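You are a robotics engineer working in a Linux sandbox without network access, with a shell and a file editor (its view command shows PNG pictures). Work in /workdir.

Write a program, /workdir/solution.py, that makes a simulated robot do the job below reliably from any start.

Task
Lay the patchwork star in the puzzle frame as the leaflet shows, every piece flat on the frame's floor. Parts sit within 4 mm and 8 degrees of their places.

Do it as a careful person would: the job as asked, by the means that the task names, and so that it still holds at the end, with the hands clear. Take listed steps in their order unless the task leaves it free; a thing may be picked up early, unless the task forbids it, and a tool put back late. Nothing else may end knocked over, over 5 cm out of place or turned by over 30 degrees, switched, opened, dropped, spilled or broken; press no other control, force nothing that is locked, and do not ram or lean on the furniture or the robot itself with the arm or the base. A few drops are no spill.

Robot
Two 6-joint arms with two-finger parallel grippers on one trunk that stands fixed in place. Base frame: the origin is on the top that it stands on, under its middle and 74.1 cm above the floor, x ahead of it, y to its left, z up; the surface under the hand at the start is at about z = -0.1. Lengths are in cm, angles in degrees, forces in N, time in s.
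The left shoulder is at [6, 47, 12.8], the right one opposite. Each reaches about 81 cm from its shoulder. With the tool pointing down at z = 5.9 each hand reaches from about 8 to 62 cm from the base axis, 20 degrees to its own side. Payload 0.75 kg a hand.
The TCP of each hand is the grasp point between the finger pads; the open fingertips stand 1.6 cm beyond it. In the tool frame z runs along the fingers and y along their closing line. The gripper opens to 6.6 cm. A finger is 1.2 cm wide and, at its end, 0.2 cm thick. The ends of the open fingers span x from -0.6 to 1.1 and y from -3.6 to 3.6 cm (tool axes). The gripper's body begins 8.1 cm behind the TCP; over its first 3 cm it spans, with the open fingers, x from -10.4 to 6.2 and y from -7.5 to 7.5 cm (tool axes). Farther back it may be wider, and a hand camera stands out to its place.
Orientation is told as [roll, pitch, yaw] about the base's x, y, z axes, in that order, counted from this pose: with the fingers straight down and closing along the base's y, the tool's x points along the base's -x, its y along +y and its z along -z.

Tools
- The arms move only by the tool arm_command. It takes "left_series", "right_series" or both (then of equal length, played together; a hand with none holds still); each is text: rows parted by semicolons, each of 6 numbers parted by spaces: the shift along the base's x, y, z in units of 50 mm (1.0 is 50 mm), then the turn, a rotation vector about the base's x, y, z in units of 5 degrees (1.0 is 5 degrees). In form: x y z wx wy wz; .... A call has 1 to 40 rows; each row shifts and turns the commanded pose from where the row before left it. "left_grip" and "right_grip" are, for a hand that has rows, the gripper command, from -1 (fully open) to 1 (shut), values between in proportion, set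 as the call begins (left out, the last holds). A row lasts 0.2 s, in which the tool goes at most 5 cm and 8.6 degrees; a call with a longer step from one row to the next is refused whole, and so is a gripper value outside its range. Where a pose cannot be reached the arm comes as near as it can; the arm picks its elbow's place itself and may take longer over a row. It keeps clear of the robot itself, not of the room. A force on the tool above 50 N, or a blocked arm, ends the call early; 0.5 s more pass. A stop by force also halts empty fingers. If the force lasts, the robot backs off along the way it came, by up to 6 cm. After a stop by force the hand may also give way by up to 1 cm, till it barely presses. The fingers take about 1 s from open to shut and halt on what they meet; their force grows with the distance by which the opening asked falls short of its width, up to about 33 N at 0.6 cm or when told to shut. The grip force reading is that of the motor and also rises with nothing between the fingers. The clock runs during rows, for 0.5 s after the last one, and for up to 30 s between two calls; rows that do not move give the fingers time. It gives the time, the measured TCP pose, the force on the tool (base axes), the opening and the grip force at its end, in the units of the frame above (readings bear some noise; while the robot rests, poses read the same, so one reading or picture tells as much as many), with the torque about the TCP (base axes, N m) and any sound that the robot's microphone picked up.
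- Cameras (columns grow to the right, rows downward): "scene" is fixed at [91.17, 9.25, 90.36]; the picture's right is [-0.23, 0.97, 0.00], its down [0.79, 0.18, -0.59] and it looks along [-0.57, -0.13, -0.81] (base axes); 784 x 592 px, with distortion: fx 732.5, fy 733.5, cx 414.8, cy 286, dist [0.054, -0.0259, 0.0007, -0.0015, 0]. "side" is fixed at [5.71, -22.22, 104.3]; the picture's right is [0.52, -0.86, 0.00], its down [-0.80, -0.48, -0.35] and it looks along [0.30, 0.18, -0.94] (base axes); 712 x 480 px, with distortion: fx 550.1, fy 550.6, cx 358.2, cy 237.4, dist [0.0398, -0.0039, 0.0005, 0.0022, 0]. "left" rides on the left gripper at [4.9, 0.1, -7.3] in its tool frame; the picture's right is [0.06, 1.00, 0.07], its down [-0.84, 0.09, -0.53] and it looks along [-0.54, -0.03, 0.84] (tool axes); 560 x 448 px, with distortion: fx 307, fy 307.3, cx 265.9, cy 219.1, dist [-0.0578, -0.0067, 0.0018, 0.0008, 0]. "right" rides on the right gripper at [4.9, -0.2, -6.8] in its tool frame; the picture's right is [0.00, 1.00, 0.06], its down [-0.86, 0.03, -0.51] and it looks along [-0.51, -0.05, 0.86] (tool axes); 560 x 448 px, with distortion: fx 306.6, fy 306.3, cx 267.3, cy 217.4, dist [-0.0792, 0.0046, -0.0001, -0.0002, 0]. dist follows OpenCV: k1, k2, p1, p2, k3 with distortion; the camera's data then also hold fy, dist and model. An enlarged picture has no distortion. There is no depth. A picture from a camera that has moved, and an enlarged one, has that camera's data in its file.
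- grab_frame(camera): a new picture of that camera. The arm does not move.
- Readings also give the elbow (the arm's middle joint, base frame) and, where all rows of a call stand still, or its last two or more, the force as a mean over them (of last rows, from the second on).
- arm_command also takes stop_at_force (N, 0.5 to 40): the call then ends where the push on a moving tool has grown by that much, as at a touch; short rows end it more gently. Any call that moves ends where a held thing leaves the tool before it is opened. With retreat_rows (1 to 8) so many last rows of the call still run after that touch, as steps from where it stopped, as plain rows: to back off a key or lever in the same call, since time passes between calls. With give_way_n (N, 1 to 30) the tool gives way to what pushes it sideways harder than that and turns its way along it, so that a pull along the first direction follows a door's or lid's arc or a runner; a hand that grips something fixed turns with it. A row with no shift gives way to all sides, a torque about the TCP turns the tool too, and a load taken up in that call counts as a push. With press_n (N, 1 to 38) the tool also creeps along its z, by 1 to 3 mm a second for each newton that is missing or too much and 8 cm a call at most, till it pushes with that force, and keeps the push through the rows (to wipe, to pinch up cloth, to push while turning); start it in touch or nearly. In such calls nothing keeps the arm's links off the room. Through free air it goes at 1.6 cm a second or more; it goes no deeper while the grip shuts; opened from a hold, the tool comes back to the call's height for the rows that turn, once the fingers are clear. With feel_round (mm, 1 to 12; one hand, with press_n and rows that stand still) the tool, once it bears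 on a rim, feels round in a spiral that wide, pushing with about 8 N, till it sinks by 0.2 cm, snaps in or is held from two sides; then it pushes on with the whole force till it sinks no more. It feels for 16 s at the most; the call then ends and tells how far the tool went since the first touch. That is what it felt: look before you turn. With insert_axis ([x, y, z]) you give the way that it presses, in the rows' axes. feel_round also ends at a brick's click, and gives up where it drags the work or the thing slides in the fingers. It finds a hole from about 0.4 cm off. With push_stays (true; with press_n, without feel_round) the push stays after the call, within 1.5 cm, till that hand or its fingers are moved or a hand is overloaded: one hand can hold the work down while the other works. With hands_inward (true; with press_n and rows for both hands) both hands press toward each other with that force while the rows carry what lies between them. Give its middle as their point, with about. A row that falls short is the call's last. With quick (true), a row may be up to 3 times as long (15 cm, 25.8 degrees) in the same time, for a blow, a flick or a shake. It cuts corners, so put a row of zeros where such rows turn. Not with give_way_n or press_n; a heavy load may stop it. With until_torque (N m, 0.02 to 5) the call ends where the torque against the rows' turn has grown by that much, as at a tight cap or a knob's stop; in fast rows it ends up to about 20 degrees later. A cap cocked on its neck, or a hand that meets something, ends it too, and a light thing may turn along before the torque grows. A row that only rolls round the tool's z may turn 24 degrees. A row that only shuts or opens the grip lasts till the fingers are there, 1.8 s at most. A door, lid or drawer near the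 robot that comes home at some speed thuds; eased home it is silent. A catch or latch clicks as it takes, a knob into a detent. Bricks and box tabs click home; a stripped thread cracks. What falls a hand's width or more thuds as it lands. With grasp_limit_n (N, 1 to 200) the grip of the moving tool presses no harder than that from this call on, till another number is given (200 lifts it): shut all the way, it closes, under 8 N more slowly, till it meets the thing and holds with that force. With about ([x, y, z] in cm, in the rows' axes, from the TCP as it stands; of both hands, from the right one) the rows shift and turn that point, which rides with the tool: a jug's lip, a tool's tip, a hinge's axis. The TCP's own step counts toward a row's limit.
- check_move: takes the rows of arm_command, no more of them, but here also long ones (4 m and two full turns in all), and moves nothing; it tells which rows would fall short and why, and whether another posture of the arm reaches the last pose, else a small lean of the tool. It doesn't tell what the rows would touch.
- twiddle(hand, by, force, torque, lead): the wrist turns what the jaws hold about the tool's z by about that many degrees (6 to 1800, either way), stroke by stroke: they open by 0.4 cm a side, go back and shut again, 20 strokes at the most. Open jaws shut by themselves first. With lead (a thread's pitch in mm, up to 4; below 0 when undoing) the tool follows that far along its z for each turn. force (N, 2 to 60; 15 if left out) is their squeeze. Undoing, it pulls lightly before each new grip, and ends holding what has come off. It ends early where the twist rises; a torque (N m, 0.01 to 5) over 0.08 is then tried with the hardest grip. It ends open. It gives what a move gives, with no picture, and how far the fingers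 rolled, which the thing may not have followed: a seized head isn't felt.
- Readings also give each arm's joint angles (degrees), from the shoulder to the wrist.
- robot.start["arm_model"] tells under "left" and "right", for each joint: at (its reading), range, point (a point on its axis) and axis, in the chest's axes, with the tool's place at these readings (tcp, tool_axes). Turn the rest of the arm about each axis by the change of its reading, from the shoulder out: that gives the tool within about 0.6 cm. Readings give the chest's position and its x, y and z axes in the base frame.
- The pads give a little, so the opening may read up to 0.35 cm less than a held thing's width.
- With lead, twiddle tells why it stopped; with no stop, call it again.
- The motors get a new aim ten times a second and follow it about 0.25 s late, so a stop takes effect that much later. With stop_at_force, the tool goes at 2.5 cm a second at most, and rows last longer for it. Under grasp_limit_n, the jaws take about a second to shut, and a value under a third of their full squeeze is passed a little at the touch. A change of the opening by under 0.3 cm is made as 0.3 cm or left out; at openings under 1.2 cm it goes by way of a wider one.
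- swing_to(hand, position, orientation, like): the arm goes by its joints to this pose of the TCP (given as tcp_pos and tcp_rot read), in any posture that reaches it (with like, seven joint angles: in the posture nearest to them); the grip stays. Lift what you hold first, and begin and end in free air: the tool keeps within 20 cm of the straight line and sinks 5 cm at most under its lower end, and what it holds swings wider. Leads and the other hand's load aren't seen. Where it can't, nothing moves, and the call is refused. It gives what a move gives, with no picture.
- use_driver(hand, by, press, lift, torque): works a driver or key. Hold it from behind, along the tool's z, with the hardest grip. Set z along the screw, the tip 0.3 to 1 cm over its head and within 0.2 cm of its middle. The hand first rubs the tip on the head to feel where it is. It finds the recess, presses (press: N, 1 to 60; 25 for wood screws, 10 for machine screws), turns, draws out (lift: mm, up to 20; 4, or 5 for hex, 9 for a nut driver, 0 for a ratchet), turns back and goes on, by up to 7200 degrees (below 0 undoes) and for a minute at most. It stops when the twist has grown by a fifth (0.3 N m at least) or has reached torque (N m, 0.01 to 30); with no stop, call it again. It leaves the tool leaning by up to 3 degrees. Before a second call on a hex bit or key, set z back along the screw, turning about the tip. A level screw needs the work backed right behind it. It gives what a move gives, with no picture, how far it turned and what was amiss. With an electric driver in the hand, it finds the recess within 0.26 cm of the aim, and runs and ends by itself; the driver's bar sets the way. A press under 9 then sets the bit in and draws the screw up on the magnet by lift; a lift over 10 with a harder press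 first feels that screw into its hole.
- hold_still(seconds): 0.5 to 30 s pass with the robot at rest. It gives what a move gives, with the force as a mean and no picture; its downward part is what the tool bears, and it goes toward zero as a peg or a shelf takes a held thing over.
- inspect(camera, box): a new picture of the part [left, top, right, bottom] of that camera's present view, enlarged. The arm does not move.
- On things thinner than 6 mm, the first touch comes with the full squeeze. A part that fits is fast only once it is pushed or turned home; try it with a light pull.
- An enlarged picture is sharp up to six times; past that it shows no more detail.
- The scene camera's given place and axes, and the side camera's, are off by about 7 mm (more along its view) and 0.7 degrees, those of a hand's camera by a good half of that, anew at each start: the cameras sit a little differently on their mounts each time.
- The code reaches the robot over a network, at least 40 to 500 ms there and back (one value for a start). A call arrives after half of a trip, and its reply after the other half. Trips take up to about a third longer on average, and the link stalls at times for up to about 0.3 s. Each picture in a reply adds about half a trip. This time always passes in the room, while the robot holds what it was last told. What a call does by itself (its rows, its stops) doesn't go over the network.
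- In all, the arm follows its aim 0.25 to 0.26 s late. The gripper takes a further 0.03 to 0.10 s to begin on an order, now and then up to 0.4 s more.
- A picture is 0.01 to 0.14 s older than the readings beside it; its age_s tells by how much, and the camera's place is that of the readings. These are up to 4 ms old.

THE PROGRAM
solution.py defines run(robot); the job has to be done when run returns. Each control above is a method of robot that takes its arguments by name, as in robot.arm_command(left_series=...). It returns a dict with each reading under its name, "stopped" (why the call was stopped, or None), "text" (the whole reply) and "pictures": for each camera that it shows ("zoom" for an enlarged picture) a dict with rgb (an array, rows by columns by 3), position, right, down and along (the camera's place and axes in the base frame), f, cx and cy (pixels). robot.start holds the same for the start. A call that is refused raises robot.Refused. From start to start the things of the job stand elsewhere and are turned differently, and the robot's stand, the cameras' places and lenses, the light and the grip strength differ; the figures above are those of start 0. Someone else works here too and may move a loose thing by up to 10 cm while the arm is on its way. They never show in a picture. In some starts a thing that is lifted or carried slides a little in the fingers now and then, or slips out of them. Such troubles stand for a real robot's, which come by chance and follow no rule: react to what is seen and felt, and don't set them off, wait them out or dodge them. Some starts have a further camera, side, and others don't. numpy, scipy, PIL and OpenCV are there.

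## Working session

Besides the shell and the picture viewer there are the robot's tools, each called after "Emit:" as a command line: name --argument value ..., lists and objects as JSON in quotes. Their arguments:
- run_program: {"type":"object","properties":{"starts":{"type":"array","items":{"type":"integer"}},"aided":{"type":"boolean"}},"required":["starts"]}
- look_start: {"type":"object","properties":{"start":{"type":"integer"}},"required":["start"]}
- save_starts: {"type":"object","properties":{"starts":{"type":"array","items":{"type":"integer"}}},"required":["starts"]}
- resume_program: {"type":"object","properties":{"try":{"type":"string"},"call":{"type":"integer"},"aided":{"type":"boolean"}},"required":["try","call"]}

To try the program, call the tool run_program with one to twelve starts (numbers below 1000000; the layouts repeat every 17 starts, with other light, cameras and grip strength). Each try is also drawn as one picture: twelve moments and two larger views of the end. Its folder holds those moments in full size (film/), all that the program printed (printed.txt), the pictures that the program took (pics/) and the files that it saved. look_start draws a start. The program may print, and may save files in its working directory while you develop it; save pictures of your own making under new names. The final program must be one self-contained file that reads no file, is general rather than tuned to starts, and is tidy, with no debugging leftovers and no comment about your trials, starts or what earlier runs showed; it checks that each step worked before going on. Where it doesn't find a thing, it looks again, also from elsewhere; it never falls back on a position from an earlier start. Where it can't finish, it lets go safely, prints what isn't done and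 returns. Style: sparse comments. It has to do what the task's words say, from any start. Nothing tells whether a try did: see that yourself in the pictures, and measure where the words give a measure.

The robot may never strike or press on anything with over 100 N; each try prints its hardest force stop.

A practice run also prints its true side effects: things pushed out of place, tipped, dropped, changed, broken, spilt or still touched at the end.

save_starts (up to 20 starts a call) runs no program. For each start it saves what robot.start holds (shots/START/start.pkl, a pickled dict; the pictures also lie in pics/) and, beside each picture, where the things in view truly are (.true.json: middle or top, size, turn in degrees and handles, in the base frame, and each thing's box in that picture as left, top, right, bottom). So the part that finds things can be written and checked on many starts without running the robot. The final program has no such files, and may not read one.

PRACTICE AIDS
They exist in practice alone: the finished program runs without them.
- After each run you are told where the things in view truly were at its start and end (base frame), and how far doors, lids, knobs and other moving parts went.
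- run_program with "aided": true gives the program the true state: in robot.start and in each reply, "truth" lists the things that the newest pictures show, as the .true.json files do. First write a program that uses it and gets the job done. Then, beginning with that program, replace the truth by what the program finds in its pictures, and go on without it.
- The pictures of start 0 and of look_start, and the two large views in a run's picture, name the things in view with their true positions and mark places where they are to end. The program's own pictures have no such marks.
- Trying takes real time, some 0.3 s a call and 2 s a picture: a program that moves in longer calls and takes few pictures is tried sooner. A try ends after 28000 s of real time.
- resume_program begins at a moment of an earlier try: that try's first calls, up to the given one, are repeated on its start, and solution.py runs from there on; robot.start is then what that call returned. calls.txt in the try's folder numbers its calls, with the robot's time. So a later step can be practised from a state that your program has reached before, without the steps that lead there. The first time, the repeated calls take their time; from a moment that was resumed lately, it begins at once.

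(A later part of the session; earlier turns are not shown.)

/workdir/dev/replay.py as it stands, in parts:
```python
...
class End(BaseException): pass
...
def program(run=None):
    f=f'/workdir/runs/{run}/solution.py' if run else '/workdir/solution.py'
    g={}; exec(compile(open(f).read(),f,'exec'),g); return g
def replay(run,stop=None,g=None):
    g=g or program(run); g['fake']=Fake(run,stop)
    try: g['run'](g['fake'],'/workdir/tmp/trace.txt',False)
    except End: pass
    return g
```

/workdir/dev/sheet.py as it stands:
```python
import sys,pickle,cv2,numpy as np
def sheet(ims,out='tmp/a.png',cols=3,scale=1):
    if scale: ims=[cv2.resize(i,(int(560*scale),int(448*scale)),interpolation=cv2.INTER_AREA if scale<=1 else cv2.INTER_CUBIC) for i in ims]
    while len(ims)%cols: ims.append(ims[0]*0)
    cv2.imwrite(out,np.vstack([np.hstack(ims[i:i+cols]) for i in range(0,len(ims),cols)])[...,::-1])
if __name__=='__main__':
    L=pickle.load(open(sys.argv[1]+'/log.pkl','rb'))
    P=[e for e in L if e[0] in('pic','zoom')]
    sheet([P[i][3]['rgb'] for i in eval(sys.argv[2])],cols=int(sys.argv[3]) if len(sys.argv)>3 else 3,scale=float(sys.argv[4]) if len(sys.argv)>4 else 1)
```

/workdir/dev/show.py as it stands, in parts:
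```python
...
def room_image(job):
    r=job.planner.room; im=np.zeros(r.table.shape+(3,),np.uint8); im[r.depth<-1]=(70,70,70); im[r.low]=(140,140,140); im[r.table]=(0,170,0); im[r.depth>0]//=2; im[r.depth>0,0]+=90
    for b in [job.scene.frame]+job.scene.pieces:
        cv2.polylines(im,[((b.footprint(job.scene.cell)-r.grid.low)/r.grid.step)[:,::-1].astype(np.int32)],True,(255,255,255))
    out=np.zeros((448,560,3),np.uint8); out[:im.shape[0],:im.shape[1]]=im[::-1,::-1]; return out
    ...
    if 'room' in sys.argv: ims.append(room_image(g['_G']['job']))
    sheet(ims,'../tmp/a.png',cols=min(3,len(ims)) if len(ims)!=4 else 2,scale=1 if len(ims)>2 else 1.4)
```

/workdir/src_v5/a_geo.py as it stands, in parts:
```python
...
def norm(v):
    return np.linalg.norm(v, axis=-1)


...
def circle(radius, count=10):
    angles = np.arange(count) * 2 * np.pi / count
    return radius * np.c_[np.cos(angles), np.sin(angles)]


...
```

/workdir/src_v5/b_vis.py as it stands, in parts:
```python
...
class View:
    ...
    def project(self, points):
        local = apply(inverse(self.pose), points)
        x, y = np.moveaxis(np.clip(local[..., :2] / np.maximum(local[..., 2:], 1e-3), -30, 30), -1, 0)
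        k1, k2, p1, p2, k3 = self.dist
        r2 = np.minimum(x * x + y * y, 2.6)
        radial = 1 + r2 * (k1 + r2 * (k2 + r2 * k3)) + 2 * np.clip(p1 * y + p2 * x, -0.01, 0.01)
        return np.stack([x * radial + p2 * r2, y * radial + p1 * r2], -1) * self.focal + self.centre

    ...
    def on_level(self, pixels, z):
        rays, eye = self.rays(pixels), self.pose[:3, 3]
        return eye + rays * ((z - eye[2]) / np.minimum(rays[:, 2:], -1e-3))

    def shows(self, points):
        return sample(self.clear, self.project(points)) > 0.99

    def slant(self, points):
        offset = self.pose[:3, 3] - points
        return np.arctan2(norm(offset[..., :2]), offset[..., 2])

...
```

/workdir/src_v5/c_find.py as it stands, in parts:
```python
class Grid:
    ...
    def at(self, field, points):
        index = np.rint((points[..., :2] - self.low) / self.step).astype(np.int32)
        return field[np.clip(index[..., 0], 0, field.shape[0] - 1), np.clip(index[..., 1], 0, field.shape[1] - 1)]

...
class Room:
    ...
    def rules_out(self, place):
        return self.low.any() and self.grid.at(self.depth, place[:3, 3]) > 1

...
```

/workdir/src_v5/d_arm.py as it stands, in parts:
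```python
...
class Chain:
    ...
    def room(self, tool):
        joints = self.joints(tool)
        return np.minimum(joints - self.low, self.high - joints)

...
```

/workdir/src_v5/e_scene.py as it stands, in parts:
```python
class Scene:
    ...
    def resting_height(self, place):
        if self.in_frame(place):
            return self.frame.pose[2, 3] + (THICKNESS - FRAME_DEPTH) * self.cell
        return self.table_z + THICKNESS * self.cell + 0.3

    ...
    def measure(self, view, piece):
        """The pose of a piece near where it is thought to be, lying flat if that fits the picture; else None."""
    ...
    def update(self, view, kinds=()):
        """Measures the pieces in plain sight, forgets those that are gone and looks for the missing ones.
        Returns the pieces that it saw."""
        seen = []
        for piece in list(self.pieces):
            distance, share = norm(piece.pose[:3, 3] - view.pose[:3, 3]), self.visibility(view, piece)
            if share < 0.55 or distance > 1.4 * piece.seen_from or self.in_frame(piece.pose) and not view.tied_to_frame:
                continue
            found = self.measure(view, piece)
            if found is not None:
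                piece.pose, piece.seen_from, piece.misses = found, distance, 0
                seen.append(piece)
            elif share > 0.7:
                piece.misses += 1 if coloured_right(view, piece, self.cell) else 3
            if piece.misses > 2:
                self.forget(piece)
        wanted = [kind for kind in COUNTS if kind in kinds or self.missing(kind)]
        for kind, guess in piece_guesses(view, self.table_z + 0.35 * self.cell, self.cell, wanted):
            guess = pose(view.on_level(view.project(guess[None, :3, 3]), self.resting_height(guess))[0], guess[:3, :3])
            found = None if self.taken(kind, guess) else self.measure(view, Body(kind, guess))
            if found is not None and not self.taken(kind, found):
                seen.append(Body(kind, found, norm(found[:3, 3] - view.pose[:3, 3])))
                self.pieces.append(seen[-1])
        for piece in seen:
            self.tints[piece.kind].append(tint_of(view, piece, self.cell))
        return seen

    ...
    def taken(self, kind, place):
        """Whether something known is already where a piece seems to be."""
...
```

```bash
cd /workdir; cat src/f_plan.py; cat dev/hooks.py dev/trace_tail.py dev/replay.py
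```

```text
YAWS = np.radians(np.arange(0, 360, 10))
LEANS = np.radians([0, -10, 10, -20, 20, -28, 30])
PAD = np.array([0.28, 0, 0.9])
GRIP_HEIGHT = 0.26
GRIP_OPENING = 2.5
GRIPPER_BODY = raised(rim_points(np.array([[-10.4, -7.5], [6.5, -7.5], [6.5, 7.5], [-10.4, 7.5]]), 0, 4), -8.1)
Plan = namedtuple("Plan", "cost arm piece grip place slot")


class Planner:
    """Chooses arms, grips, viewpoints and paths."""

    def __init__(self, scene):
        self.scene, self.room = scene, scene.room
        self.failed_grips = []

    @staticmethod
    def body_points(tools):
        return GRIPPER_BODY @ np.swapaxes(tools[..., :3, :3], -1, -2) + tools[..., None, :3, 3]

    def crowding(self, tools):
        return 0.5 * np.maximum(self.room.intrusion(self.body_points(tools)) + 1, 0) ** 2

    def viewpoint(self, arm, target, distance, yaw, slant=0.0):
        """A tool pose that has the target in the free part of the picture, from farther off if need be."""
        axes = tool_axes(yaw + YAWS[:, None], np.radians(np.arange(-20, 51, 10)))
        rays = axes @ unit(np.array([-0.36, 0, 1]))
        farther = np.arange(0, 37, 3).reshape(-1, 1, 1)
        tools = pose(target - (distance + farther)[..., None] * rays - axes @ arm.camera.seat[:3, 3], axes)
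        askew = (np.arccos(-rays[..., 2]) - slant) / 0.6
        cost = (arm.chain.strain(tools) + wrap(YAWS)[:, None] ** 2 + askew ** 2 + 5 * askew ** 4 + 0.6 * farther
                + self.crowding(tools) + np.maximum(self.scene.table_z + 9 - tools[..., 2, 3], 0) * 100)
        if np.isinf(cost.min()):
            raise Trouble("no view of that place is in reach")
        return tools.reshape(-1, 4, 4)[cost.argmin()]

    def path(self, arm, goal):
        """Readings that lead to the goal, bowed away from whatever stands near the way."""
        path = arm.chain.arc(arm.read, arm.reading_at(goal))
        bow = np.sin(np.pi * eased(len(path)))[:, None]
        options = []
        for shift in product((0, -4, 4, -9, 9), (0, -6, 6), (0, 8)):
            tools = shifted(path, bow * shift)
            options.append((self.crowding(tools).max() + np.minimum(arm.chain.strain(tools), 60).mean()
                            + 0.05 * norm(np.multiply(shift, (1, 1, 4))), tools))
        return min(options, key=itemgetter(0))[1]

    def grips(self):
        return pose(UP * GRIP_HEIGHT * self.scene.cell, tool_axes(YAWS[:, None], LEANS)) @ pose(-PAD)

    def awkwardness(self, arm, piece, tools):
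        """The cost of tool poses that hold the piece at one place, from posture, things close by and past failures."""
        cell, middle = self.scene.cell, tools.reshape(-1, 4, 4)[:, :3, 3].mean(0)
        cost = np.maximum(arm.chain.strain(tools), arm.chain.strain(shifted(tools, 6 * UP))) + self.crowding(tools)
        for other in self.scene.pieces:
            if other is not piece and norm(other.pose[:3, 3] - middle) < 6.5:
                knob = apply(other.pose, UP * KNOB_HEIGHT * cell) - tools[..., :3, 3]
                x, y, z = np.einsum("...i,...ij->j...", knob, tools[..., :3, :3])
                depth = np.maximum(1.6 - z, 0)
                room = np.hypot(np.maximum(np.abs(x - PAD[0]) - 0.5 - 0.3 * depth, 0),
                                np.maximum(np.abs(y) - GRIP_OPENING / 2 - 0.15 - 0.41 * depth, 0))
                cost = cost + 12 * np.maximum(KNOB_RADIUS * cell + 0.7 - room, 0) ** 2
        for failed in self.failed_grips:
            if norm(failed[:3, 3] - middle) < 2.5:
                cost = cost + 2 * ramp(tools[..., :3, 0] @ failed[:3, 0], -0.3, 1)
        return cost

    def grip_costs(self, arm, piece, place):
        return self.awkwardness(arm, piece, place @ self.grips()) + 0.2 * np.abs(LEANS / 0.35) + 0.4 * (LEANS / 0.35) ** 4

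    def places(self, piece, slot):
        return [self.scene.place_of(slot) @ flat(0, 0, 0, yaw) for yaw in np.arange(0, 6, piece.period)]

    def stops(self, piece):
        """Free places for setting a piece down: on the bare table, or in the middle of the frame."""
        scene, cell = self.scene, self.scene.cell
        others = [other for other in scene.pieces if other is not piece]
        radius = norm(piece.outline).max() * cell
        spots = self.room.bare_spots([scene.frame, *others], cell, radius + 0.5)
        stops = sorted(raised(spots, scene.table_z + THICKNESS * cell), key=lambda stop: abs(stop[1]) + 0.3 * abs(stop[0] - 25))
        middle = np.r_[scene.frame.pose[:2, 3], scene.resting_height(scene.frame.pose)]
        free = all(gap_between(circle(radius, 16) + middle[:2], other.footprint(cell)) > 0.7 for other in others)
        return stops[:60] + [middle] * free

    def direct(self, piece, slot):
        plans = []
        for arm in self.scene.arms:
            taking = self.grip_costs(arm, piece, piece.pose)
            for place in self.places(piece, slot):
                cost = taking + self.grip_costs(arm, piece, place)
                way = 0.01 * norm(place[:3, 3] - piece.pose[:3, 3]) + 0.05 * abs(wrap(yaw_of(place) - yaw_of(piece.pose)))
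                plans.append(Plan(cost.min() + way, arm, piece, self.grips().reshape(-1, 4, 4)[cost.argmin()], place, slot))
        plan = min(plans, key=itemgetter(0))
        return plan._replace(cost=np.inf) if self.scene.in_the_way(slot, piece) else plan

    def by_way_of_a_stop(self, piece, slot):
        """A plan to set the piece down where it can be taken again, turned or by the other arm."""
        arms = self.scene.arms
        turned = (np.arange(len(YAWS))[:, None] + np.arange(len(YAWS))) % len(YAWS)
        taking = {arm: self.grip_costs(arm, piece, piece.pose) for arm in arms}
        laying = {arm: np.min([self.grip_costs(arm, piece, place) for place in self.places(piece, slot)], 0) if slot else 0
                  for arm in arms}
        plans = [Plan(np.inf, None, piece, None, None, None)]
        for stop in self.stops(piece):
            there = {arm: self.grip_costs(arm, piece, pose(stop))[turned] for arm in arms}
            onward = np.min([(there[arm] + laying[arm]).min((1, 2)) for arm in arms], 0)
            way = 0.01 * (norm(stop - piece.pose[:3, 3]) + norm(stop - self.scene.frame.pose[:3, 3]))
            for arm in arms:
                cost = there[arm] + taking[arm] + onward[:, None, None]
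                yaw, *grip = np.unravel_index(cost.argmin(), cost.shape)
                plans.append(Plan(cost.min() + way + 2, arm, piece, self.grips()[tuple(grip)], flat(*stop, YAWS[yaw]), None))
        return min(plans, key=itemgetter(0))

    def next_move(self, pieces, slots):
        """The easiest move of the best pairing of pieces and slots; a piece astray in the frame goes first."""
        for piece, slot in product(pieces, slots):
            if self.scene.nearly_in(piece, slot) and not self.scene.in_the_way(slot, piece):
                pieces, slots = [piece], [slot]
        plans = [[self.direct(piece, slot) for slot in slots] for piece in pieces]
        pairs = zip(*linear_sum_assignment([[min(plan.cost, 5) for plan in row] for row in plans]))
        plan = min((plans[row][column] for row, column in pairs),
                   key=lambda plan: (not self.scene.in_frame(plan.piece.pose), plan.cost))
        blocking = self.scene.in_the_way(plan.slot, plan.piece)
        if blocking:
            plan = self.by_way_of_a_stop(max(blocking, key=lambda piece: piece.pose[2, 3]), None)
        elif plan.cost > 2.5:
            plan = min(plan, self.by_way_of_a_stop(plan.piece, plan.slot), key=itemgetter(0))
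        if plan.cost > 55:
            self.scene.forget(plan.piece)
            raise Trouble(f"a {plan.piece.kind} piece or its place is out of reach")
        return plan

    def face_grips(self, piece):
        """Grips on a piece's two faces: the cost, the tool's pose as it comes and once it holds, and the slant from
        which the piece falls flat when let go."""
        cell = self.scene.cell
        for normal, offset in zip(*sides(piece.outline)):
            far = piece.outline[piece.outline @ normal < 0].mean(0) * cell
            depth = min(norm(far) - KNOB_RADIUS * cell - 0.4, 1.9)
            point, yaw = np.r_[far - unit(far) * (depth - 0.7), -THICKNESS * cell / 2], np.arctan2(*-normal[::-1])
            slant = pose(rotation=about("y", -min(np.arctan2(offset, 0.17) - 12 * DEG, 55 * DEG)) @ about("z", -yaw))
            for aside, skew, side in product(np.radians([-30, -15, 0, 15, 30]), np.radians([-20, 0, 20]), (UP, -UP)):
                out = about("z", yaw + aside)[:, 0]
                pads = pose(point, np.c_[np.cross(out, side), side, -out])
                yield (1 + 2 * (1.9 - depth) ** 2 + 2 * abs(skew) + 6 * abs(aside),
                       pads @ pose(rotation=about("x", skew)) @ pose(-PAD), pads @ pose(-PAD), slant)

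    def stooping(self, arm, piece, tools):
        """Like awkwardness, for tool poses that lean so far that the gripper's body comes near the table or a knob."""
        body, ground = self.body_points(tools), self.scene.frame.pose[2, 3]
        for other in self.scene.pieces:
            knob = apply(other.pose, UP * KNOB_HEIGHT * self.scene.cell)
            ground = np.maximum(ground, knob[2] - np.maximum(norm(body[..., :2] - knob[:2]) - 3.5, 0))
        return (self.awkwardness(arm, piece, tools) + 3 * np.maximum(ground + 1.2 - body[..., 2], 0).max(-1) ** 2
                + 4 * (1 + tools[..., 2, 2]))

    def rescue(self, piece, arms):
        """A plan to take a fallen piece by its knob or its faces and stand it on a free place, if there is a way."""
        cell = self.scene.cell
        by_knob = [(4 * (1 + grip[2, 2]), grip, grip, pose()) for grip in self.grips().reshape(-1, 4, 4)]
        costs, comings, grips, slants = map(np.array, zip(*by_knob, *self.face_grips(piece)))
        taking = np.array([costs + self.stooping(arm, piece, piece.pose @ comings) for arm in arms])
        which, best = np.unravel_index(taking.argmin(), taking.shape)
        gripped = Body(piece.kind, piece.pose @ comings[best] @ inverse(grips[best]))
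        lift = max(-(apply(slants[best], raised(piece.outline, -THICKNESS))[:, 2].min() + THICKNESS) * cell - 0.25, 0)
        plan = Plan(25, arms[which], gripped, grips[best], None, None)
        for stop in self.stops(piece):
            places = pose(stop + UP * lift, about("z", YAWS)) @ slants[best]
            cost = taking.min() + self.stooping(plan.arm, piece, places @ plan.grip) + 0.03 * abs(stop[1])
            plan = min(plan, plan._replace(cost=cost.min(), place=places[cost.argmin()]), key=itemgetter(0))
        return plan

    def toppling(self, piece, arm):
        """The way of the shut fingers that pull over a piece which stands on its knob."""
        cell = self.scene.cell
        foot = apply(piece.pose, UP * KNOB_HEIGHT * cell)
        points = apply(piece.pose, raised(rim_points(piece.outline * 0.65, 0, 3), -THICKNESS) * cell)
        levers = (points - foot) * (1, 1, 0)
        room = self.scene.leeway("green", pose(points + 1.5 * unit(levers)))
        best = np.argmax(2 * points[:, 2] + np.clip(room, -2, 1) - np.abs(norm(levers) - 2.2))
        out = unit(levers[best])
        pivot = foot + out * KNOB_RADIUS * cell
        tips = np.array([turn(np.cross(UP, out) * angle) @ (points[best] - 0.35 * UP - pivot)
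                         for angle in np.radians(np.arange(0, 46, 3))])
        tools = pose(pivot + tips[tips[:, 2] > min(1.1, tips[0, 2] - 0.3)], tool_axes(YAWS[:, None])) @ pose(-PAD - 0.7 * UP)
        costs = self.awkwardness(arm, piece, tools).max(1)
        if costs.min() > 25:
            raise Trouble(f"a fallen {piece.kind} piece is out of reach")
        return tools[costs.argmin()]

    def onward(self, plan, held, slots):
        """The plan made anew for a piece that is already in the fingers."""
        grip = inverse(held.pose)
        options = [(0, place, slot) for slot in slots if slot.kind == held.kind and not self.scene.in_the_way(slot, held)
                   for place in self.places(held, slot)]
        options += [(4 + 0.01 * abs(stop[1]), flat(*stop, yaw), None) for stop in self.stops(held) for yaw in YAWS[::4]]
        plans = [Plan(cost + self.awkwardness(plan.arm, held, place @ grip), plan.arm, plan.piece, grip, place, slot)
                 for cost, place, slot in options]
        return min([plan._replace(cost=20, place=plan.piece.pose, slot=None), *plans], key=itemgetter(0))


def _d(s): return np.r_[s[:3]*10,s[3:]/DEG].round(1)
_hook(Job,'__init__',after=lambda s,*a:_G.update(job=s))
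_hook(Trouble,'__init__',before=lambda s,*a:_log('TROUBLE',*a))
_fit=fit
def fit(view,*a,**k):
    r=_fit(view,*a,**k); _G['fit']=(view,r[0]); _G['sups']=_G.get('sups',[])[-2:]+[next(iter(r[0].values())).support()]; return r
def _ed():
    e=_G['fit'][1]; g=np.concatenate([x.good for x in e.values()]); f=next(iter(e.values()))
    return 'sup %.2f n%d sides %d all %.2f n%d'%(f.support(),f.count,f.sides_found(),g.mean() if len(g) else 0,len(g))
_hook(Scene,'sight_frame',before=lambda s,arm,*a,**k:inverse(s.frame.pose)@arm.pose if s.frame else None,
      after=lambda s,m,r,arm,view,guess=None,shift=0:_log('  frame',arm.side[0],'guess' if guess is not None else 'SURPRISE' if shift else '',r,_ed(),*((_d(step_between(m,inverse(s.frame.pose)@arm.pose)) if m is not None else '','cell %.3f'%s.cell,_pp(s.frame.pose)) if r else ())))
def _prep(s,*a):
    for arm in s.arms: _log(arm.side,'seat',arm.camera.seat[:3,3]-arm.camera.told_seat[:3,3],arm.camera.grey,arm.errors[:6]/DEG)
    r=_G['rec']; r.truth=r.start.get('truth')
    _log('cell',s.scene.cell,r.truth and r.truth[0]['size'][0]/2/FRAME_OUTER,_vs(s.scene.frame),'first',s.slots[8].kind,'pieces',len(s.scene.pieces))
    for p in s.scene.pieces: _log('   ',p.kind,_pp(p.pose),_vs(p))
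_hook(Job,'prepare',after=_prep)
def _take(s,p):
    g=p.grip[:3,:3]@TOOL_DOWN
    _log('TAKE',p.piece.kind,p.arm.side,_pp(p.piece.pose),'->',_pp(p.place),'slot',s.slots.index(p.slot) if p.slot else None,'cost %.2f yaw %.0f lean %.0f'%(p.cost,yaw_of(g)/DEG,np.arcsin(g[2,0])/DEG),_vs(p.piece))
def _knob(s): return 'knob %s axis %s'%(((apply(s.held.pose,UP*GRIP_HEIGHT*s.scene.cell)-PAD)*10).round(1),(s.held.pose[:2,2]/DEG).round(1))
_hook(Job,'take',before=_take,after=lambda s,m,r,p:_log('  held',p.arm.opening,_knob(s)))
_hook(Job,'sight_piece',before=lambda s,arm,p,*a:p.pose,after=lambda s,m,r,arm,p,*a:_log('  piece',_ed(),_d(step_between(m,p.pose))))
_hook(Job,'sight_held',before=lambda s,*a:s.held.pose,after=lambda s,m,r,*a:_log('  inhand','all %.2f'%max(_G['sups']),_d(step_between(m,s.held.pose)),_knob(s)))
_hook(Arm,'settle',before=lambda s,*a:len(_G['rec'].calls),after=lambda s,m,r,goal,*a:_log('    settle',r,len(_G['rec'].calls)-m,_d(step_between(s.pose,goal)),_G['rec'].last[s.side+'_wrist_force']))
def _rel(s,m,r,*a):
    sc=s.scene; P=[p for p in sc.pieces if p.kind==m[0]]
    if not P: return _log('LAID lost')
    p=min(P,key=lambda p:norm(p.pose[:3,3]-m[1][:3,3])); sl=min([x for x in s.slots if x.kind==p.kind],key=lambda x:sc.offset(p,x)[0])
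    _log('LAID',p.kind,'moved',_d(step_between(m[1],p.pose)),'off',sc.offset(p,sl)*[10,10,1/DEG,1/DEG],'from aim %.1f'%(sc.offset(p,sl,sl.outward)[0]*10),'clear %.1f'%(sc.clearance(p)*10),'open',sum(not sc.occupant(x) for x in s.slots),'known',len(sc.pieces),_vs(p),'frame',_vs(sc.frame))
_hook(Job,'release',before=lambda s,arm,*a:(s.held.kind,arm.pose@s.held.pose),after=_rel)

_hook(Job,'recover',before=lambda s,n:_log('RECOVER',n,s.held and s.held.kind))
_hook(Job,'search',before=lambda s,k:_log('SEARCH',k,*list(s.scene.lost_at[k])[:1]))
def _hole(s): return 10*min([gap_between(Body(s.held.kind,s.scene.entry(s.plan.slot)).footprint(s.scene.cell),p.footprint(s.scene.cell)) for p in s.scene.pieces])
_hook(Job,'lower',before=lambda s,arm,tight:_log('  HOLE %.1f'%_hole(s)) if tight else _log('  gap %.1f'%_hole(s)))
_hook(Arm,'settle',before=lambda s,g,t,n=0:_log('BLOCKED') if n==5 else None)
_hook(Scene,'update',before=lambda s,*a:list(s.pieces),after=lambda s,m,r,*a:[_log('  GONE' if p in m else '  NEW',p.kind,_pp(p.pose)) for p in set(m)^set(s.pieces) if _G['job'].slots])
def _insp(s,m,r):
    _log('INSPECT',r,[None if not s.scene.occupant(x) else round(float(10*s.scene.offset(s.scene.occupant(x),x)[0]),1) for x in s.slots])
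_hook(Job,'inspect',after=_insp)
def _end(s,*a):
    rec=_G['rec']
    if not rec.start.get('truth'): return
    T=[_tbody(t) for t in rec.grab_frame(camera='scene')['truth'] if t['name'] in _KIND]
    sc=Scene(s.arms); sc.frame=[t for t in T if t.kind=='frame'][0]; sc.cell=[t for t in rec.truth if t['name']=='puzzle frame'][0]['size'][0]/2/FRAME_OUTER
    O=np.array([min([sc.offset(t,x)*[10,10,0,1/DEG]+[0,0,t.tilt,0] for x in s.slots if x.kind==t.kind],key=lambda o:o[0]) for t in T if t.kind!='frame'])
    _log('TRUTH',len(O),O[:,0].round(1),'max',O.max(0)); print('truth max',O.max(0))
_hook(Job,'withdraw',after=_end)

_hook(Silhouettes,'best',after=lambda s,m,r:_log('  LOCATE',s.kind,s.centre,r is not None and _pp(r),'q %.2f %.2f %.0f'%s.quality,r is not None and _vs(Body(s.kind,r))))
_hook(Planner,'rescue',after=lambda s,m,p,piece,arms:_log('  RESCUE',p.arm.side,'knob' if p.grip[2,2]<-0.5 else 'faces','cost %.1f lean %.0f skew %.0f'%(p.cost,180-tilt_of(p.piece.pose@p.grip)/DEG,norm(step_between(piece.pose,p.piece.pose)[3:])/DEG),'->',p.place is not None and _pp(p.place)))
_hook(Job,'topple',after=lambda s,m,r,arm,p:_log('  TOPPLED',p.kind))
_hook(Job,'pick_up',after=lambda s,m,r,p:_log('  PICKED',p.arm.opening))


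# ---- development tail ----
import pickle as _pk, time as _tm, traceback as _tb, os as _os
np.set_printoptions(precision=2, suppress=True, linewidth=200)
_KIND={'puzzle frame':'frame','large square':'yellow','small square':'green','large triangle':'white','red triangle':'red','blue triangle':'blue'}
class _Rec:
    def __init__(s, robot):
        s.r=robot; s.start=robot.start; s.Refused=robot.Refused; s.calls=[]; s.t=0; s.truth=robot.start.get('truth')
    def __getattr__(s, name):
        def f(**kw):
            try: r=getattr(s.r,name)(**kw)
            except s.Refused as e:
                s.calls.append((name,kw,str(e))); raise
            q=dict(r); q['pictures']={c:{k:v for k,v in p.items() if k!='rgb'} for c,p in r.get('pictures',{}).items()}
            s.calls.append((name,kw,q)); s.t=r.get('t',s.t)
            if name=='grab_frame': s.truth=r.get('truth')
            else: s.last=r
            return r
        return f
_G={}
def _log(*a):
    r=_G['rec']; print('[%d %.0fs]'%(len(r.calls),r.t),*a,file=_G['out'],flush=True)
def _hook(cls,name,before=None,after=None):
    f=getattr(cls,name)
    def g(s,*a,**k):
        m=before(s,*a,**k) if before else None
        r=f(s,*a,**k)
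        if after: after(s,m,r,*a,**k)
        return r
    setattr(cls,name,g)
def _pp(p): return '(%.2f %.2f %.2f y%.0f t%.1f)'%(*p[:3,3],yaw_of(p)/DEG,tilt_of(p)/DEG)
def _tbody(t):
    k=_KIND[t['name']]; z0,z1=t['foot_top_z']; P=flat(*t['centre'][:2],z1 if k=='frame' else z0+(z1-z0)*THICKNESS/(THICKNESS+KNOB_HEIGHT),t['yaw']*DEG)
    if 'tri' in t['name']: P=P@pose([-t['size'][0]/6,-t['size'][0]/6,0])
    b=Body(k,P); b.tilt=t['tilt']; return b
def _vs(b):
    T=[_tbody(t) for t in _G['rec'].truth or [] if _KIND.get(t['name'])==b.kind]
    if not T: return ''
    t=min(T,key=lambda t:norm(t.pose[:3,3]-b.pose[:3,3]))
    return 'vs truth %s %.1f tilt %s'%(b.pose[:3,3]-t.pose[:3,3],wrap(yaw_of(b.pose)-yaw_of(t.pose),b.period)/DEG,t.tilt)
exec(open('/workdir/dev/hooks.py').read())
_run=run
def run(robot, out='trace.txt', save=True):
    rec=_G['rec']=_Rec(robot); _G['out']=open(out,'w'); t0=_tm.time(); c0=_tm.process_time()
    try: _run(rec)
    except Exception as e:
        _log(_tb.format_exc()); print('CRASH',repr(e))
    finally:
        _log('real %.0f cpu %.0f pics %d'%(_tm.time()-t0,_tm.process_time()-c0,sum(c[0]=='grab_frame' for c in rec.calls)))
        if save: _pk.dump((robot.start,rec.calls),open('rec.pkl','wb'))
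"""replay(run, stop) re-runs a recorded try offline up to call `stop`; returns the program's globals."""
import glob,pickle,cv2,numpy as np
class End(BaseException): pass
class Fake:
    class Refused(Exception): pass
    def __init__(s,run,stop=None):
        s.dir=f'/workdir/runs/{run}'; s.start,s.calls=pickle.load(open(s.dir+'/rec.pkl','rb')); s.i=0; s.stop=stop or len(s.calls)
        files=sorted([f for f in glob.glob(s.dir+'/pics/*.png') if '/000_' not in f],key=lambda f:int(f.split('/')[-1].split('_')[0]))
        idx=[i for i,c in enumerate(s.calls) if isinstance(c[2],dict) and c[2]['pictures']]
        s.files=dict(zip(idx,files)); s.complete=len(idx)==len(files)
    def reply(s,i):
        r=dict(s.calls[i][2]); r['pictures']={c:dict(p,rgb=cv2.imdecode(p['png'],1) if 'png' in p else cv2.imread(s.files[i])[...,::-1].copy()) for c,p in r['pictures'].items()}; return r
    def __getattr__(s,name):
        def f(**kw):
            if s.i>=s.stop: raise End()
            c=s.calls[s.i]; s.i+=1
            if c[0]!=name: print('diverged at',s.i); raise End()
            if isinstance(c[2],str): raise s.Refused(c[2])
            return s.reply(s.i-1)
        return f
def program(run=None):
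    f=f'/workdir/runs/{run}/solution.py' if run else '/workdir/solution.py'
    g={}; exec(compile(open(f).read(),f,'exec'),g); return g
def replay(run,stop=None,g=None):
    g=g or program(run); g['fake']=Fake(run,stop)
    try: g['run'](g['fake'],'/workdir/tmp/trace.txt',False)
    except End: pass
    return g
```

```bash
cd /workdir/dev; cat > x39.py <<'E'
from replay import *
from sheet import sheet
from show import room_image
run='025_start39'
g=program(); S=g['Scene']; V=[]
ts=S.take_stock
def t(s,views):
    V.extend(views); ts(s,views); raise End()
S.take_stock=t; g['Job'].withdraw=lambda s:None
replay(run,None,g)
sc=g['_G']['job'].scene; P=np.array([19.8,-52.8,sc.table_z+1.3]); ims=[]
print('rules out',sc.room.rules_out(g['pose'](P)),sc.room.grid.at(sc.room.depth,P), sc.table_z, sc.cell)
for i,v in enumerate(V):
    if v.shows(P[None])[0]:
        im=v.rgb.astype(np.uint8).copy(); p=v.project(P[None])[0]; cv2.circle(im,(int(p[0]),int(p[1])),3,(255,0,255)); ims.append(im)
        print(i,'slant',v.slant(P[None])/g['DEG'])
        for k,gu in g['piece_guesses'](v,sc.table_z+.35*sc.cell,sc.cell,['white']):
            if np.linalg.norm(gu[:2,3]-P[:2])<4:
                gu=g['pose'](v.on_level(v.project(gu[None,:3,3]),sc.resting_height(gu))[0],gu[:3,:3])
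                m=sc.measure(v,g['Body'](k,gu))
                print('  ',g['_pp'](gu),sc.taken(k,gu),m is not None and g['_pp'](m),g['_G']['sups'])
ims.append(room_image(g['_G']['job']))
sheet(ims,'../tmp/a.png',cols=3,scale=0)
for p in sc.pieces: print(p.kind,g['_pp'](p.pose))
E
rm -f ../tmp/a.png; python x39.py
```

```text
rules out True 3.5757359312880714 -0.3922040083675933 4.447194564082084
6 slant [66.38]
7 slant [4.52]
   (21.12 -53.17 0.80 y153 t0.0) True (21.06 -52.96 0.92 y152 t0.0) [np.float64(0.7916666666666666), np.float64(0.7916666666666666), np.float64(1.0)]
   (17.68 -55.23 0.80 y-27 t0.0) True False [np.float64(0.2903225806451613), np.float64(0.45161290322580644), np.float64(0.4838709677419355)]
8 slant [33.65]
   (19.87 -55.72 0.80 y-81 t0.0) True False [np.float64(0.5217391304347826), np.float64(0.5217391304347826), np.float64(0.4782608695652174)]
red (32.31 8.89 0.94 y73 t0.0)
green (38.03 7.78 0.93 y21 t0.0)
red (35.16 24.53 0.83 y-169 t0.0)
green (45.15 4.62 1.02 y23 t0.1)
blue (47.94 15.36 1.03 y145 t0.1)
blue (40.29 23.93 0.86 y134 t0.0)
red (41.34 15.97 0.96 y131 t0.1)
blue (16.20 4.73 0.83 y-36 t0.0)
green (49.83 21.71 0.89 y46 t0.0)
white (26.19 -38.55 0.98 y55 t0.0)
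yellow (38.64 -39.16 1.00 y81 t0.1)
red (41.71 -55.09 0.79 y81 t0.0)
blue (40.63 -48.83 0.83 y-128 t0.0)
white (26.78 -53.13 0.97 y114 t0.0)
white (11.64 -31.06 0.74 y-51 t0.1)
green (33.70 -51.34 0.77 y28 t0.0)
```

View /workdir/tmp/a.png

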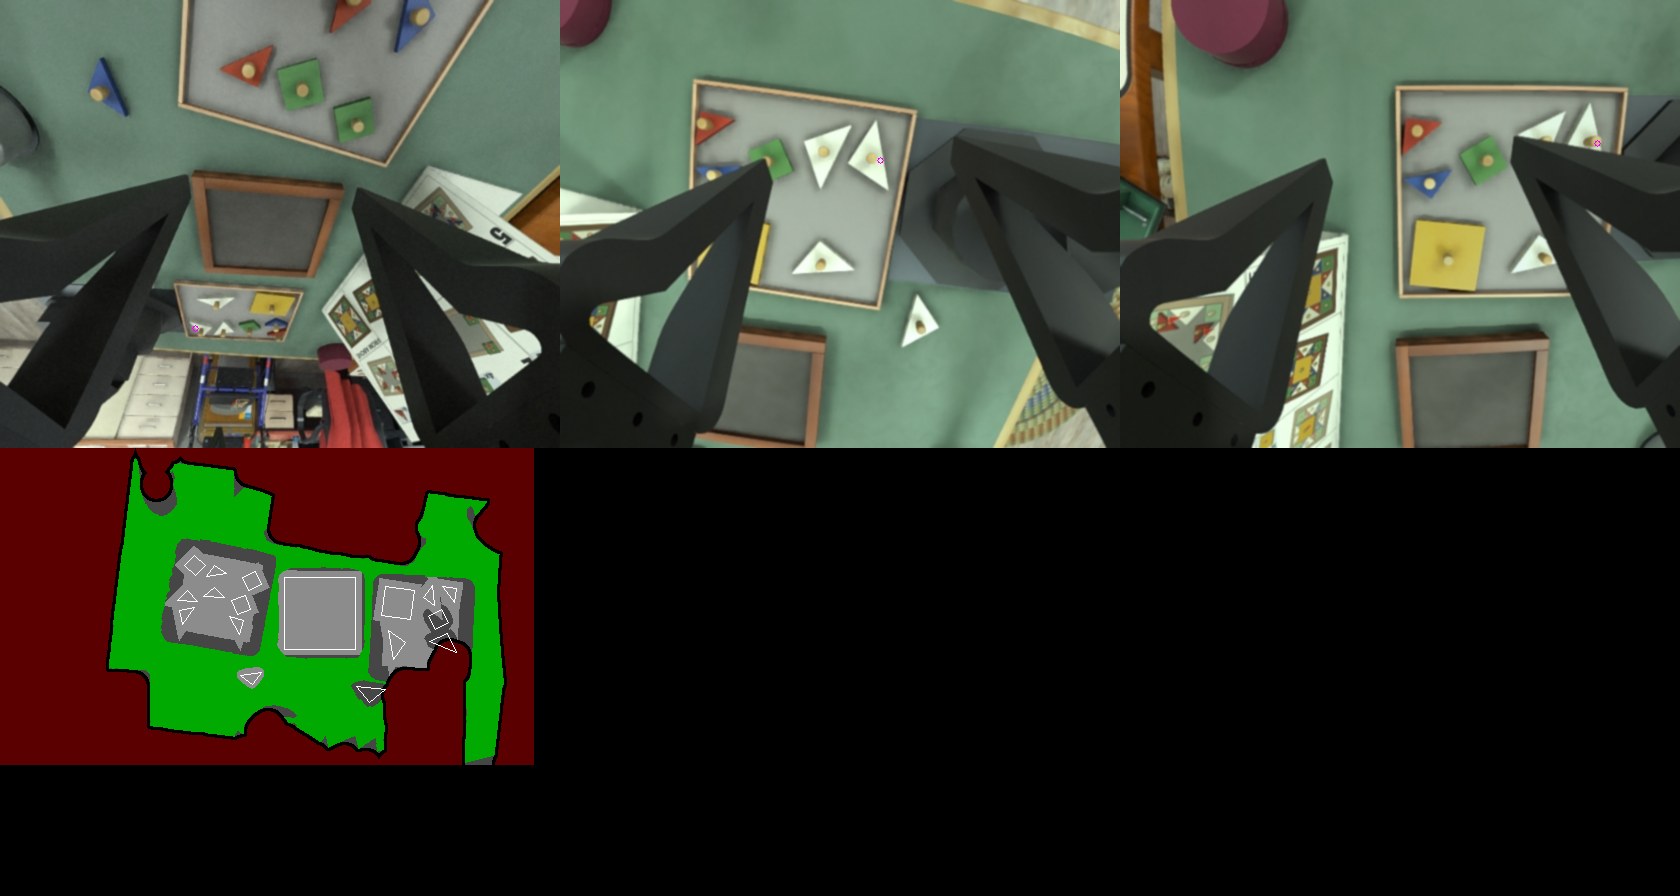

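```bash
cd /workdir; grep -n -E "TAKE|LAID|TROUBLE|HOLE|INSPECT" runs/025_start41/trace.txt | cut -c1-190 | sed -n '9,60p'
```

```text
109:[198 500s] TAKE white right (26.32 -16.72 0.55 y-27 t0.0) -> (27.37 -0.08 1.48 y-127 t0.0) slot 6 cost 0.25 yaw 50 lean 0 
127:[230 563s] LAID white moved [ 1.4  0.7 -1.9  1.6 -0.7 -0. ] off [1.23 0.07 0.04 0.3 ] from aim 1.2 clear 1.6 open 12 known 17  frame 
128:[233 578s] TAKE white right (21.96 -26.46 0.65 y143 t0.0) -> (19.12 5.74 1.45 y144 t0.0) slot 5 cost 0.32 yaw 40 lean 0 
146:[261 634s] LAID white moved [-0.1 -0.3 -2.2  1.1 -0.3 -0. ] off [1.05 0.04 0.01 0.12] from aim 0.9 clear 1.7 open 11 known 17  frame 
147:[264 646s] TAKE white right (33.85 -20.50 0.46 y114 t0.1) -> (33.41 7.90 1.47 y-36 t0.0) slot 7 cost 1.61 yaw -110 lean -20 
158:[283 689s]   HOLE 1.4
175:[325 755s] LAID white moved [ 1.7 -6.1 -2.2 -0.6  0.3  0.3] off [4.84 0.03 0.   0.21] from aim 4.7 clear 2.0 open 11 known 17  frame 
177:[329 777s] TAKE white left (33.63 7.33 1.52 y-37 t0.0) -> (33.46 7.79 1.51 y-37 t0.0) slot 7 cost 0.01 yaw 0 lean 0 
187:[354 823s] LAID white moved [ 0.2 -0.2 -2.4 -1.1 -1.1 -0.4] off [2.21 0.07 0.04 0.12] from aim 2.2 clear 1.6 open 10 known 17  frame 
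188:[357 839s] TAKE white right (27.90 -29.84 0.49 y113 t0.1) -> (25.38 13.91 1.51 y53 t0.0) slot 4 cost 2.38 yaw 20 lean 20 
199:[374 878s]   HOLE 1.0
208:[402 924s] LAID white moved [ 0.5 -0.3 -1.  -1.4  0.1 -0.1] off [0.96 0.02 0.02 0.15] from aim 0.9 clear 1.6 open 9 known 17  frame 
209:[406 942s] TAKE red left (39.70 27.42 0.54 y25 t0.1) -> (31.74 10.48 1.53 y-82 t0.0) slot 11 cost 0.28 yaw 0 lean 0 
227:[437 1003s] LAID red moved [ 0.1  0.8 -2.  -0.4 -0.4  0.1] off [1.67 0.03 0.01 0.23] from aim 0.7 clear 1.8 open 8 known 17  frame 
229:[441 1015s] TAKE red left (40.29 36.52 0.40 y177 t0.0) -> (30.14 1.53 1.53 y-172 t0.0) slot 10 cost 0.37 yaw 30 lean 0 
247:[467 1069s] LAID red moved [ 0.6  0.6 -1.7  1.2  0.9  1.5] off [1.7  0.03 0.02 1.48] from aim 0.3 clear 1.9 open 7 known 17  frame 
248:[470 1082s] TAKE red left (33.23 45.02 0.39 y45 t0.0) -> (22.86 12.20 1.53 y8 t0.0) slot 8 cost 0.38 yaw 0 lean 0 
266:[503 1150s] LAID red moved [ 0.5  0.2 -1.7 -0.6 -0.3  0.7] off [2.03 0.05 0.02 0.67] from aim 0.1 clear 2.4 open 6 known 17  frame 
267:[506 1162s] TAKE red right (37.31 -39.15 0.38 y67 t0.0) -> (21.17 3.18 1.54 y98 t0.0) slot 9 cost 0.48 yaw 0 lean 0 
285:[540 1230s] LAID red moved [ 0.9  0.3 -1.9  0.8 -0.4  0. ] off [1.22 0.05 0.02 0.33] from aim 2.0 clear 1.3 open 5 known 17  frame 
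286:[544 1252s] TAKE blue left (25.92 30.05 0.43 y-177 t0.1) -> (20.33 8.79 1.54 y-172 t0.0) slot 13 cost 0.22 yaw 20 lean 0 
304:[577 1315s] LAID blue moved [ 0.5 -0.1 -1.5 -0.6  0.   0.2] off [1.28 0.05 0.02 0.36] from aim 1.1 clear 1.8 open 4 known 17  frame 
305:[579 1325s] TAKE blue left (27.46 43.77 0.95 y101 t0.0) -> (28.39 12.92 1.52 y98 t0.0) slot 12 cost 0.33 yaw -100 lean 0 
325:[614 1392s] LAID blue moved [ 0.5 -0.2 -2.1 -2.1 -1.5  0.3] off [2.17 0.01 0.   0.08] from aim 1.1 clear 2.0 open 3 known 17  frame 
327:[617 1405s] TAKE white left (27.23 -0.30 1.53 y-127 t0.0) -> (27.36 -0.30 1.52 y-127 t0.0) slot 6 cost 0.00 yaw 0 lean 0 
337:[633 1440s] LAID white moved [-0.   0.3 -0.7  0.2  0.   0.1] off [0.99 0.04 0.02 0.08] from aim 0.6 clear 1.8 open 3 known 17  frame 
339:[637 1455s] TAKE blue left (33.66 36.02 0.33 y117 t0.0) -> (32.46 4.82 1.52 y8 t0.0) slot 15 cost 0.41 yaw 150 lean 0 
357:[666 1514s] LAID blue moved [-1.1  1.3 -2.1  0.8  0.5  2.7] off [0.35 0.02 0.01 2.72] from aim 1.7 clear -0.3 open 2 known 17  frame 
360:[671 1533s] TAKE blue left (32.52 4.85 1.53 y11 t0.0) -> (32.48 4.83 1.53 y8 t0.0) slot 15 cost 0.00 yaw 10 lean 0 
370:[694 1577s] LAID blue moved [ 0.1 -0.5 -1.5  0.1 -0.1 -0.1] off [2.17 0.01 0.   0.06] from aim 1.2 clear 1.9 open 2 known 17  frame 
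371:[697 1593s] TAKE blue right (32.75 -33.85 0.51 y-176 t0.0) -> (24.34 0.69 1.53 y-82 t0.0) slot 14 cost 0.44 yaw 60 lean 0 
389:[727 1658s] LAID blue moved [ 1.  -0.9 -1.1  1.3 -0.6 -0.3] off [2.02 0.04 0.02 0.19] from aim 0.2 clear 2.6 open 1 known 17  frame 
390:[729 1665s] TAKE yellow right (44.25 -24.33 0.48 y66 t0.1) -> (26.35 6.72 1.53 y98 t0.0) slot 16 cost 0.64 yaw -50 lean 10 
401:[747 1701s]   HOLE 1.4
450:[838 1831s] TROUBLE the piece does not go down into its place
459:[847 1852s]   HOLE 1.4
504:[975 2038s] TROUBLE the place is out of reach with this grip
513:[986 2070s]   HOLE 1.4
562:[1081 2206s] TROUBLE the piece does not go down into its place
567:[1097 2243s] LAID yellow moved [ 2.4  0.5 -0.  -0.5 -0.   0.2] off [357.82  10.9    0.28  31.74] from aim 357.8 clear 230.4 open 1 known 17  frame 
568:[1099 2246s] TAKE yellow right (44.31 -24.23 0.41 y67 t0.3) -> (26.38 6.73 1.51 y99 t0.0) slot 16 cost 0.63 yaw -50 lean 10 
579:[1116 2281s]   HOLE 1.4
628:[1201 2405s] TROUBLE the piece does not go down into its place
637:[1211 2428s]   HOLE 1.4
686:[1315 2582s] TROUBLE the piece does not go down into its place
695:[1326 2609s]   HOLE 1.4
724:[1404 2727s] TROUBLE the place is out of reach with this grip
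729:[1419 2762s] LAID yellow moved [-0.2  0.8 -1.3  0.5  0.7 -0.1] off [357.67  10.81   0.32  31.42] from aim 357.7 clear 230.5 open 1 known 17  frame 
730:[1421 2764s] TAKE yellow right (44.26 -24.24 0.52 y67 t0.4) -> (26.35 6.73 1.58 y99 t0.0) slot 16 cost 0.63 yaw -40 lean 10 
741:[1439 2802s]   HOLE 1.4
790:[1564 2983s] TROUBLE the piece does not go down into its place
799:[1575 3010s]   HOLE 1.4
```

```bash
cd /workdir; cat src/d_arm.py | sed -n '95,279p'
```

```text
    FINGER = np.array([[1.46, 1.41, -1.5], [0.8, 0.15, 1.6], [0.8, 0, 1.6], [-0.21, 0, 1.6], [-1.3, 0.26, -2.0]])

    def __init__(self, pictures, readings, opening):
        views = [View(picture) for picture in pictures]
        seats = [inverse(reading) @ view.pose for reading, view in zip(readings, views)]
        self.told_seat = stepped(seats[0], np.mean([step_between(seats[0], seat) for seat in seats], 0))
        for view in views:
            view.pose = self.told_seat
        shift = np.zeros(3)
        for span, count, width in ((0.9, 19, 3.0), (0.16, 17, 1.2)):
            trials = shift + np.stack(np.meshgrid(*[np.linspace(-span, span, count)] * 3), -1).reshape(-1, 3)
            shift = trials[np.argmax(self._contrast(views, opening, trials, width) - 0.02 * norm(trials) ** 2)]
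        self.seat = shifted(self.told_seat, shift)
        self.grey = self._grey(views)
        rows, columns = views[0].clear.shape
        pixels = np.stack(np.meshgrid(np.arange(columns), np.arange(rows)), -1).reshape(-1, 2)
        self.rays = unit(views[0].rays(pixels)).reshape(rows, columns, 3).astype(np.float32)

    def _fingers(self, opening):
        return [(side, (self.FINGER + [0, opening / 2, 0]) * [1, side, 1]) for side in (-1, 1)]

    def _contrast(self, views, opening, shifts, width):
        """How much darker the pictures are inside the fingers' outline than outside, for each shift of the seat."""
        lights, contrasts = [np.log(view.rgb.max(-1) + 15) for view in views], []
        for side, outline in self._fingers(opening):
            for a, b, count in zip(outline, outline[1:], (12, 3, 7, 12)):
                points = a + np.linspace(0.12, 0.88, count)[:, None] * (b - a) - shifts[:, None]
                pixels = views[0].project(points)
                along = unit(views[0].project(points + 0.01 * (b - a)) - pixels)
                out = side * width * along @ np.array([[0.0, 1], [-1, 0]])
                steps = np.tanh([(sample(light, pixels + out) - sample(light, pixels - out)) / 0.6 for light in lights])
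                contrasts.append(np.maximum(steps, -0.5 * steps).mean(0))
        return np.hstack(contrasts).mean(1)

    @staticmethod
    def _grey(views):
        colours = np.vstack([view.colours(cv2.blur(view.rgb, (4, 4))[::4, ::4]).reshape(-1, 3) for view in views])
        tints, grey = colours[colours[:, 0] > 4, 1:], np.array([0.07, 0.1])
        for _ in range(30):
            grey = np.average(tints, 0, np.exp(-norm((tints - grey) / [0.03, 0.06]) ** 2 / 2) + 1e-12)
        return np.r_[0, grey]

    def clear(self, opening):
        clear = self.rays[..., 0] > -2.2 * self.rays[..., 2]
        for side, outline in self._fingers(opening):
            corners = np.r_[outline[:1] + [0, side, 0], outline] - self.seat[:3, 3]
            planes = side * unit(np.cross(corners[:-1], corners[1:]))
            beyond = self.rays @ planes.T.astype(np.float32) > 0.014
            clear &= beyond[..., -1] | beyond[..., 0] & beyond[..., 1:].any(-1)
        return clear


class Arm:
    """Moves one arm by its readings, corrected by the errors that the calibration has found."""

    # Likely errors: joint angles, their effect on place alone, the tool's seat, the base, and a passing rest.
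    PASSING = np.r_[[0.08] * 3, [0.2 * DEG] * 3]
    ERRORS = np.r_[np.radians([0.7, 1, 1, 3, 3, 3, 0.3, 0.3, 0.3, 1.2, 1.2, 0.1]), [0.25] * 3, [0.7 * DEG] * 3,
                   [0.2] * 3, PASSING]
    BACKLASH = np.radians([0.15, 0.55, 0.25, 0.08, 0.08, 0.1])
    JERK = np.radians([0.05, 0.12, 0.2, 0.15, 0.15, 0.15])
    OPEN = 6.6
    EMPTY = 0.35

    def __init__(self, robot, side):
        self.robot, self.side = robot, side
        self.chain = Chain(robot.start["arm_model"][side], np.array(robot.start["chest position"]))
        self.errors = np.zeros(len(self.ERRORS))
        self.play = np.zeros(6)
        self._note(robot.start)
        self.camera = HandCamera([robot.start["pictures"][side]], [self.read], self.opening)
        self.aim = pose(self.read[:3, 3], TOOL_DOWN)

    def _note(self, reply):
        angles = Rotation.from_euler("xyz", reply[self.side + "_tcp_rot"], degrees=True)
        self.read = pose(reply[self.side + "_tcp_pos"], angles.as_matrix() @ TOOL_DOWN)
        self.opening = reply[self.side + "_opening"]
        self.pressing = reply[self.side + "_wrist_force"][2] > 4.5

    def effects(self, read):
        """How each error shifts and turns the tool."""
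        axes, points, _ = self.chain.hinges(self.chain.joints(read))
        levers, none = np.cross(axes, read[:3, 3] - points).T, np.zeros((3, 6))
        seat = np.kron(np.eye(2), read[:3, :3])
        return np.hstack([np.block([[levers, levers], [axes.T, none]]), seat, np.eye(6, 3), np.eye(6)])

    def corrected(self, read):
        return stepped(read, self.effects(read) @ self.errors)

    @property
    def pose(self):
        return self.corrected(self.read)

    @property
    def yaw(self):
        return yaw_of(self.pose[:3, :3] @ TOOL_DOWN)

    def reading_at(self, goal):
        read = goal
        for _ in range(4):
            read = stepped(goal, -self.effects(read) @ self.errors)
        return read

    def _command(self, rows, **options):
        series = ";".join(" ".join(f"{value:.5f}" for value in row / np.repeat([5, 5 * DEG], 3)) for row in rows)
        reply = self.robot.arm_command(**{self.side + "_series": series}, **options)
        self._note(reply)
        return reply["stopped"]

    def follow(self, changes):
        """Turns the joints row by row, taking up the play of those that move and slackening the others."""
        joints, aims = self.chain.joints(self.aim), [self.aim]
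        for change in changes:
            play = np.clip(self.play + change / (0.1 * DEG), -1, 1) * (change != 0)
            joints, self.play = joints + change + self.BACKLASH * (play - self.play), play
            last = aims[-1]
            step = step_between(last, self.chain.forward(joints))
            parts = int(max(norm(step[:3]) / 4.8, norm(step[3:]) / (8.3 * DEG))) + 1
            aims += [stepped(last, step * (part + 1) / parts) for part in range(parts)]
        for first in range(0, len(aims) - 1, 40):
            chunk = aims[first:first + 41]
            stopped = self._command([step_between(a, b) for a, b in zip(chunk, chunk[1:])])
            self.aim = self.read if stopped else chunk[-1]
            if stopped:
                raise Trouble(f"the {self.side} arm was stopped: {stopped}")

    def trace(self, path):
        self.follow(wrap(np.diff(self.chain.joints(np.array([self.read, *path])), axis=0)))

    def swing(self, goal, pace=3.0):
        self.trace(self.chain.arc(self.read, self.reading_at(goal), pace))

    def glide(self, goal, pace=0.6):
        step = step_between(self.read, self.reading_at(goal))
        count = int(np.pi / 2 * max(norm(step[:3]), 15 * norm(step[3:])) / pace) + 2
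        self.trace([stepped(self.read, share * step) for share in eased(count)])

    def inch(self, goal, tolerance):
        """One step toward the goal with as few joints as will do, since each that moves may jerk."""
        miss = step_between(self.pose, goal) / tolerance
        effects = self.effects(self.read)[:, :6] * self.chain.signs / tolerance[:, None]
        options = []
        for used in list(product((0, 1), repeat=6))[1:]:
            part = effects * used
            change = np.linalg.solve(part.T @ part + np.eye(6) / (3 * DEG) ** 2, part.T @ miss)
            options.append((norm(miss - part @ change) ** 2 + ((part * self.JERK) ** 2).sum(), change))
        change = min(options, key=itemgetter(0))[1]
        count = int(np.abs(change).max() / (0.5 * DEG)) + 2
        self.follow([change / count] * min(count, 20))

    def amiss(self, goal, tolerance):
        miss = np.abs(step_between(self.pose, goal)) / tolerance
        return np.repeat([norm(miss[:2]), miss[2], norm(miss[3:5]), miss[5]], [2, 1, 2, 1]) > 1

    def settle(self, goal, tolerance, tries=12):
        """Inches up to the goal, but no deeper than where the hand bears on something."""
        for left in range(tries, -1, -1):
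            if self.pressing:
                goal = shifted(goal, UP * max(self.pose[2, 3] + 0.1 - goal[2, 3], 0))
            amiss = self.amiss(goal, tolerance)
            if not amiss.any():
                return True
            if left:
                self.inch(goal, np.where(amiss, 0.6, 1) * tolerance)
        return False

    def grip(self, opening):
        self._command(np.zeros((7, 6)), **{self.side + "_grip": 1 - 2 * opening / self.OPEN})

    def picture(self):
        return self.robot.grab_frame(camera=self.side)["pictures"][self.side]

    def view_of(self, picture):
        view = View(picture, self.camera.grey)
        view.read = view.pose @ inverse(self.camera.told_seat)
        view.pose = self.corrected(view.read) @ self.camera.seat
        view.clear *= self.camera.clear(self.opening)
        return view

    def look(self):
        view = self.view_of(self.picture())
        self.read = view.read
        return view
```

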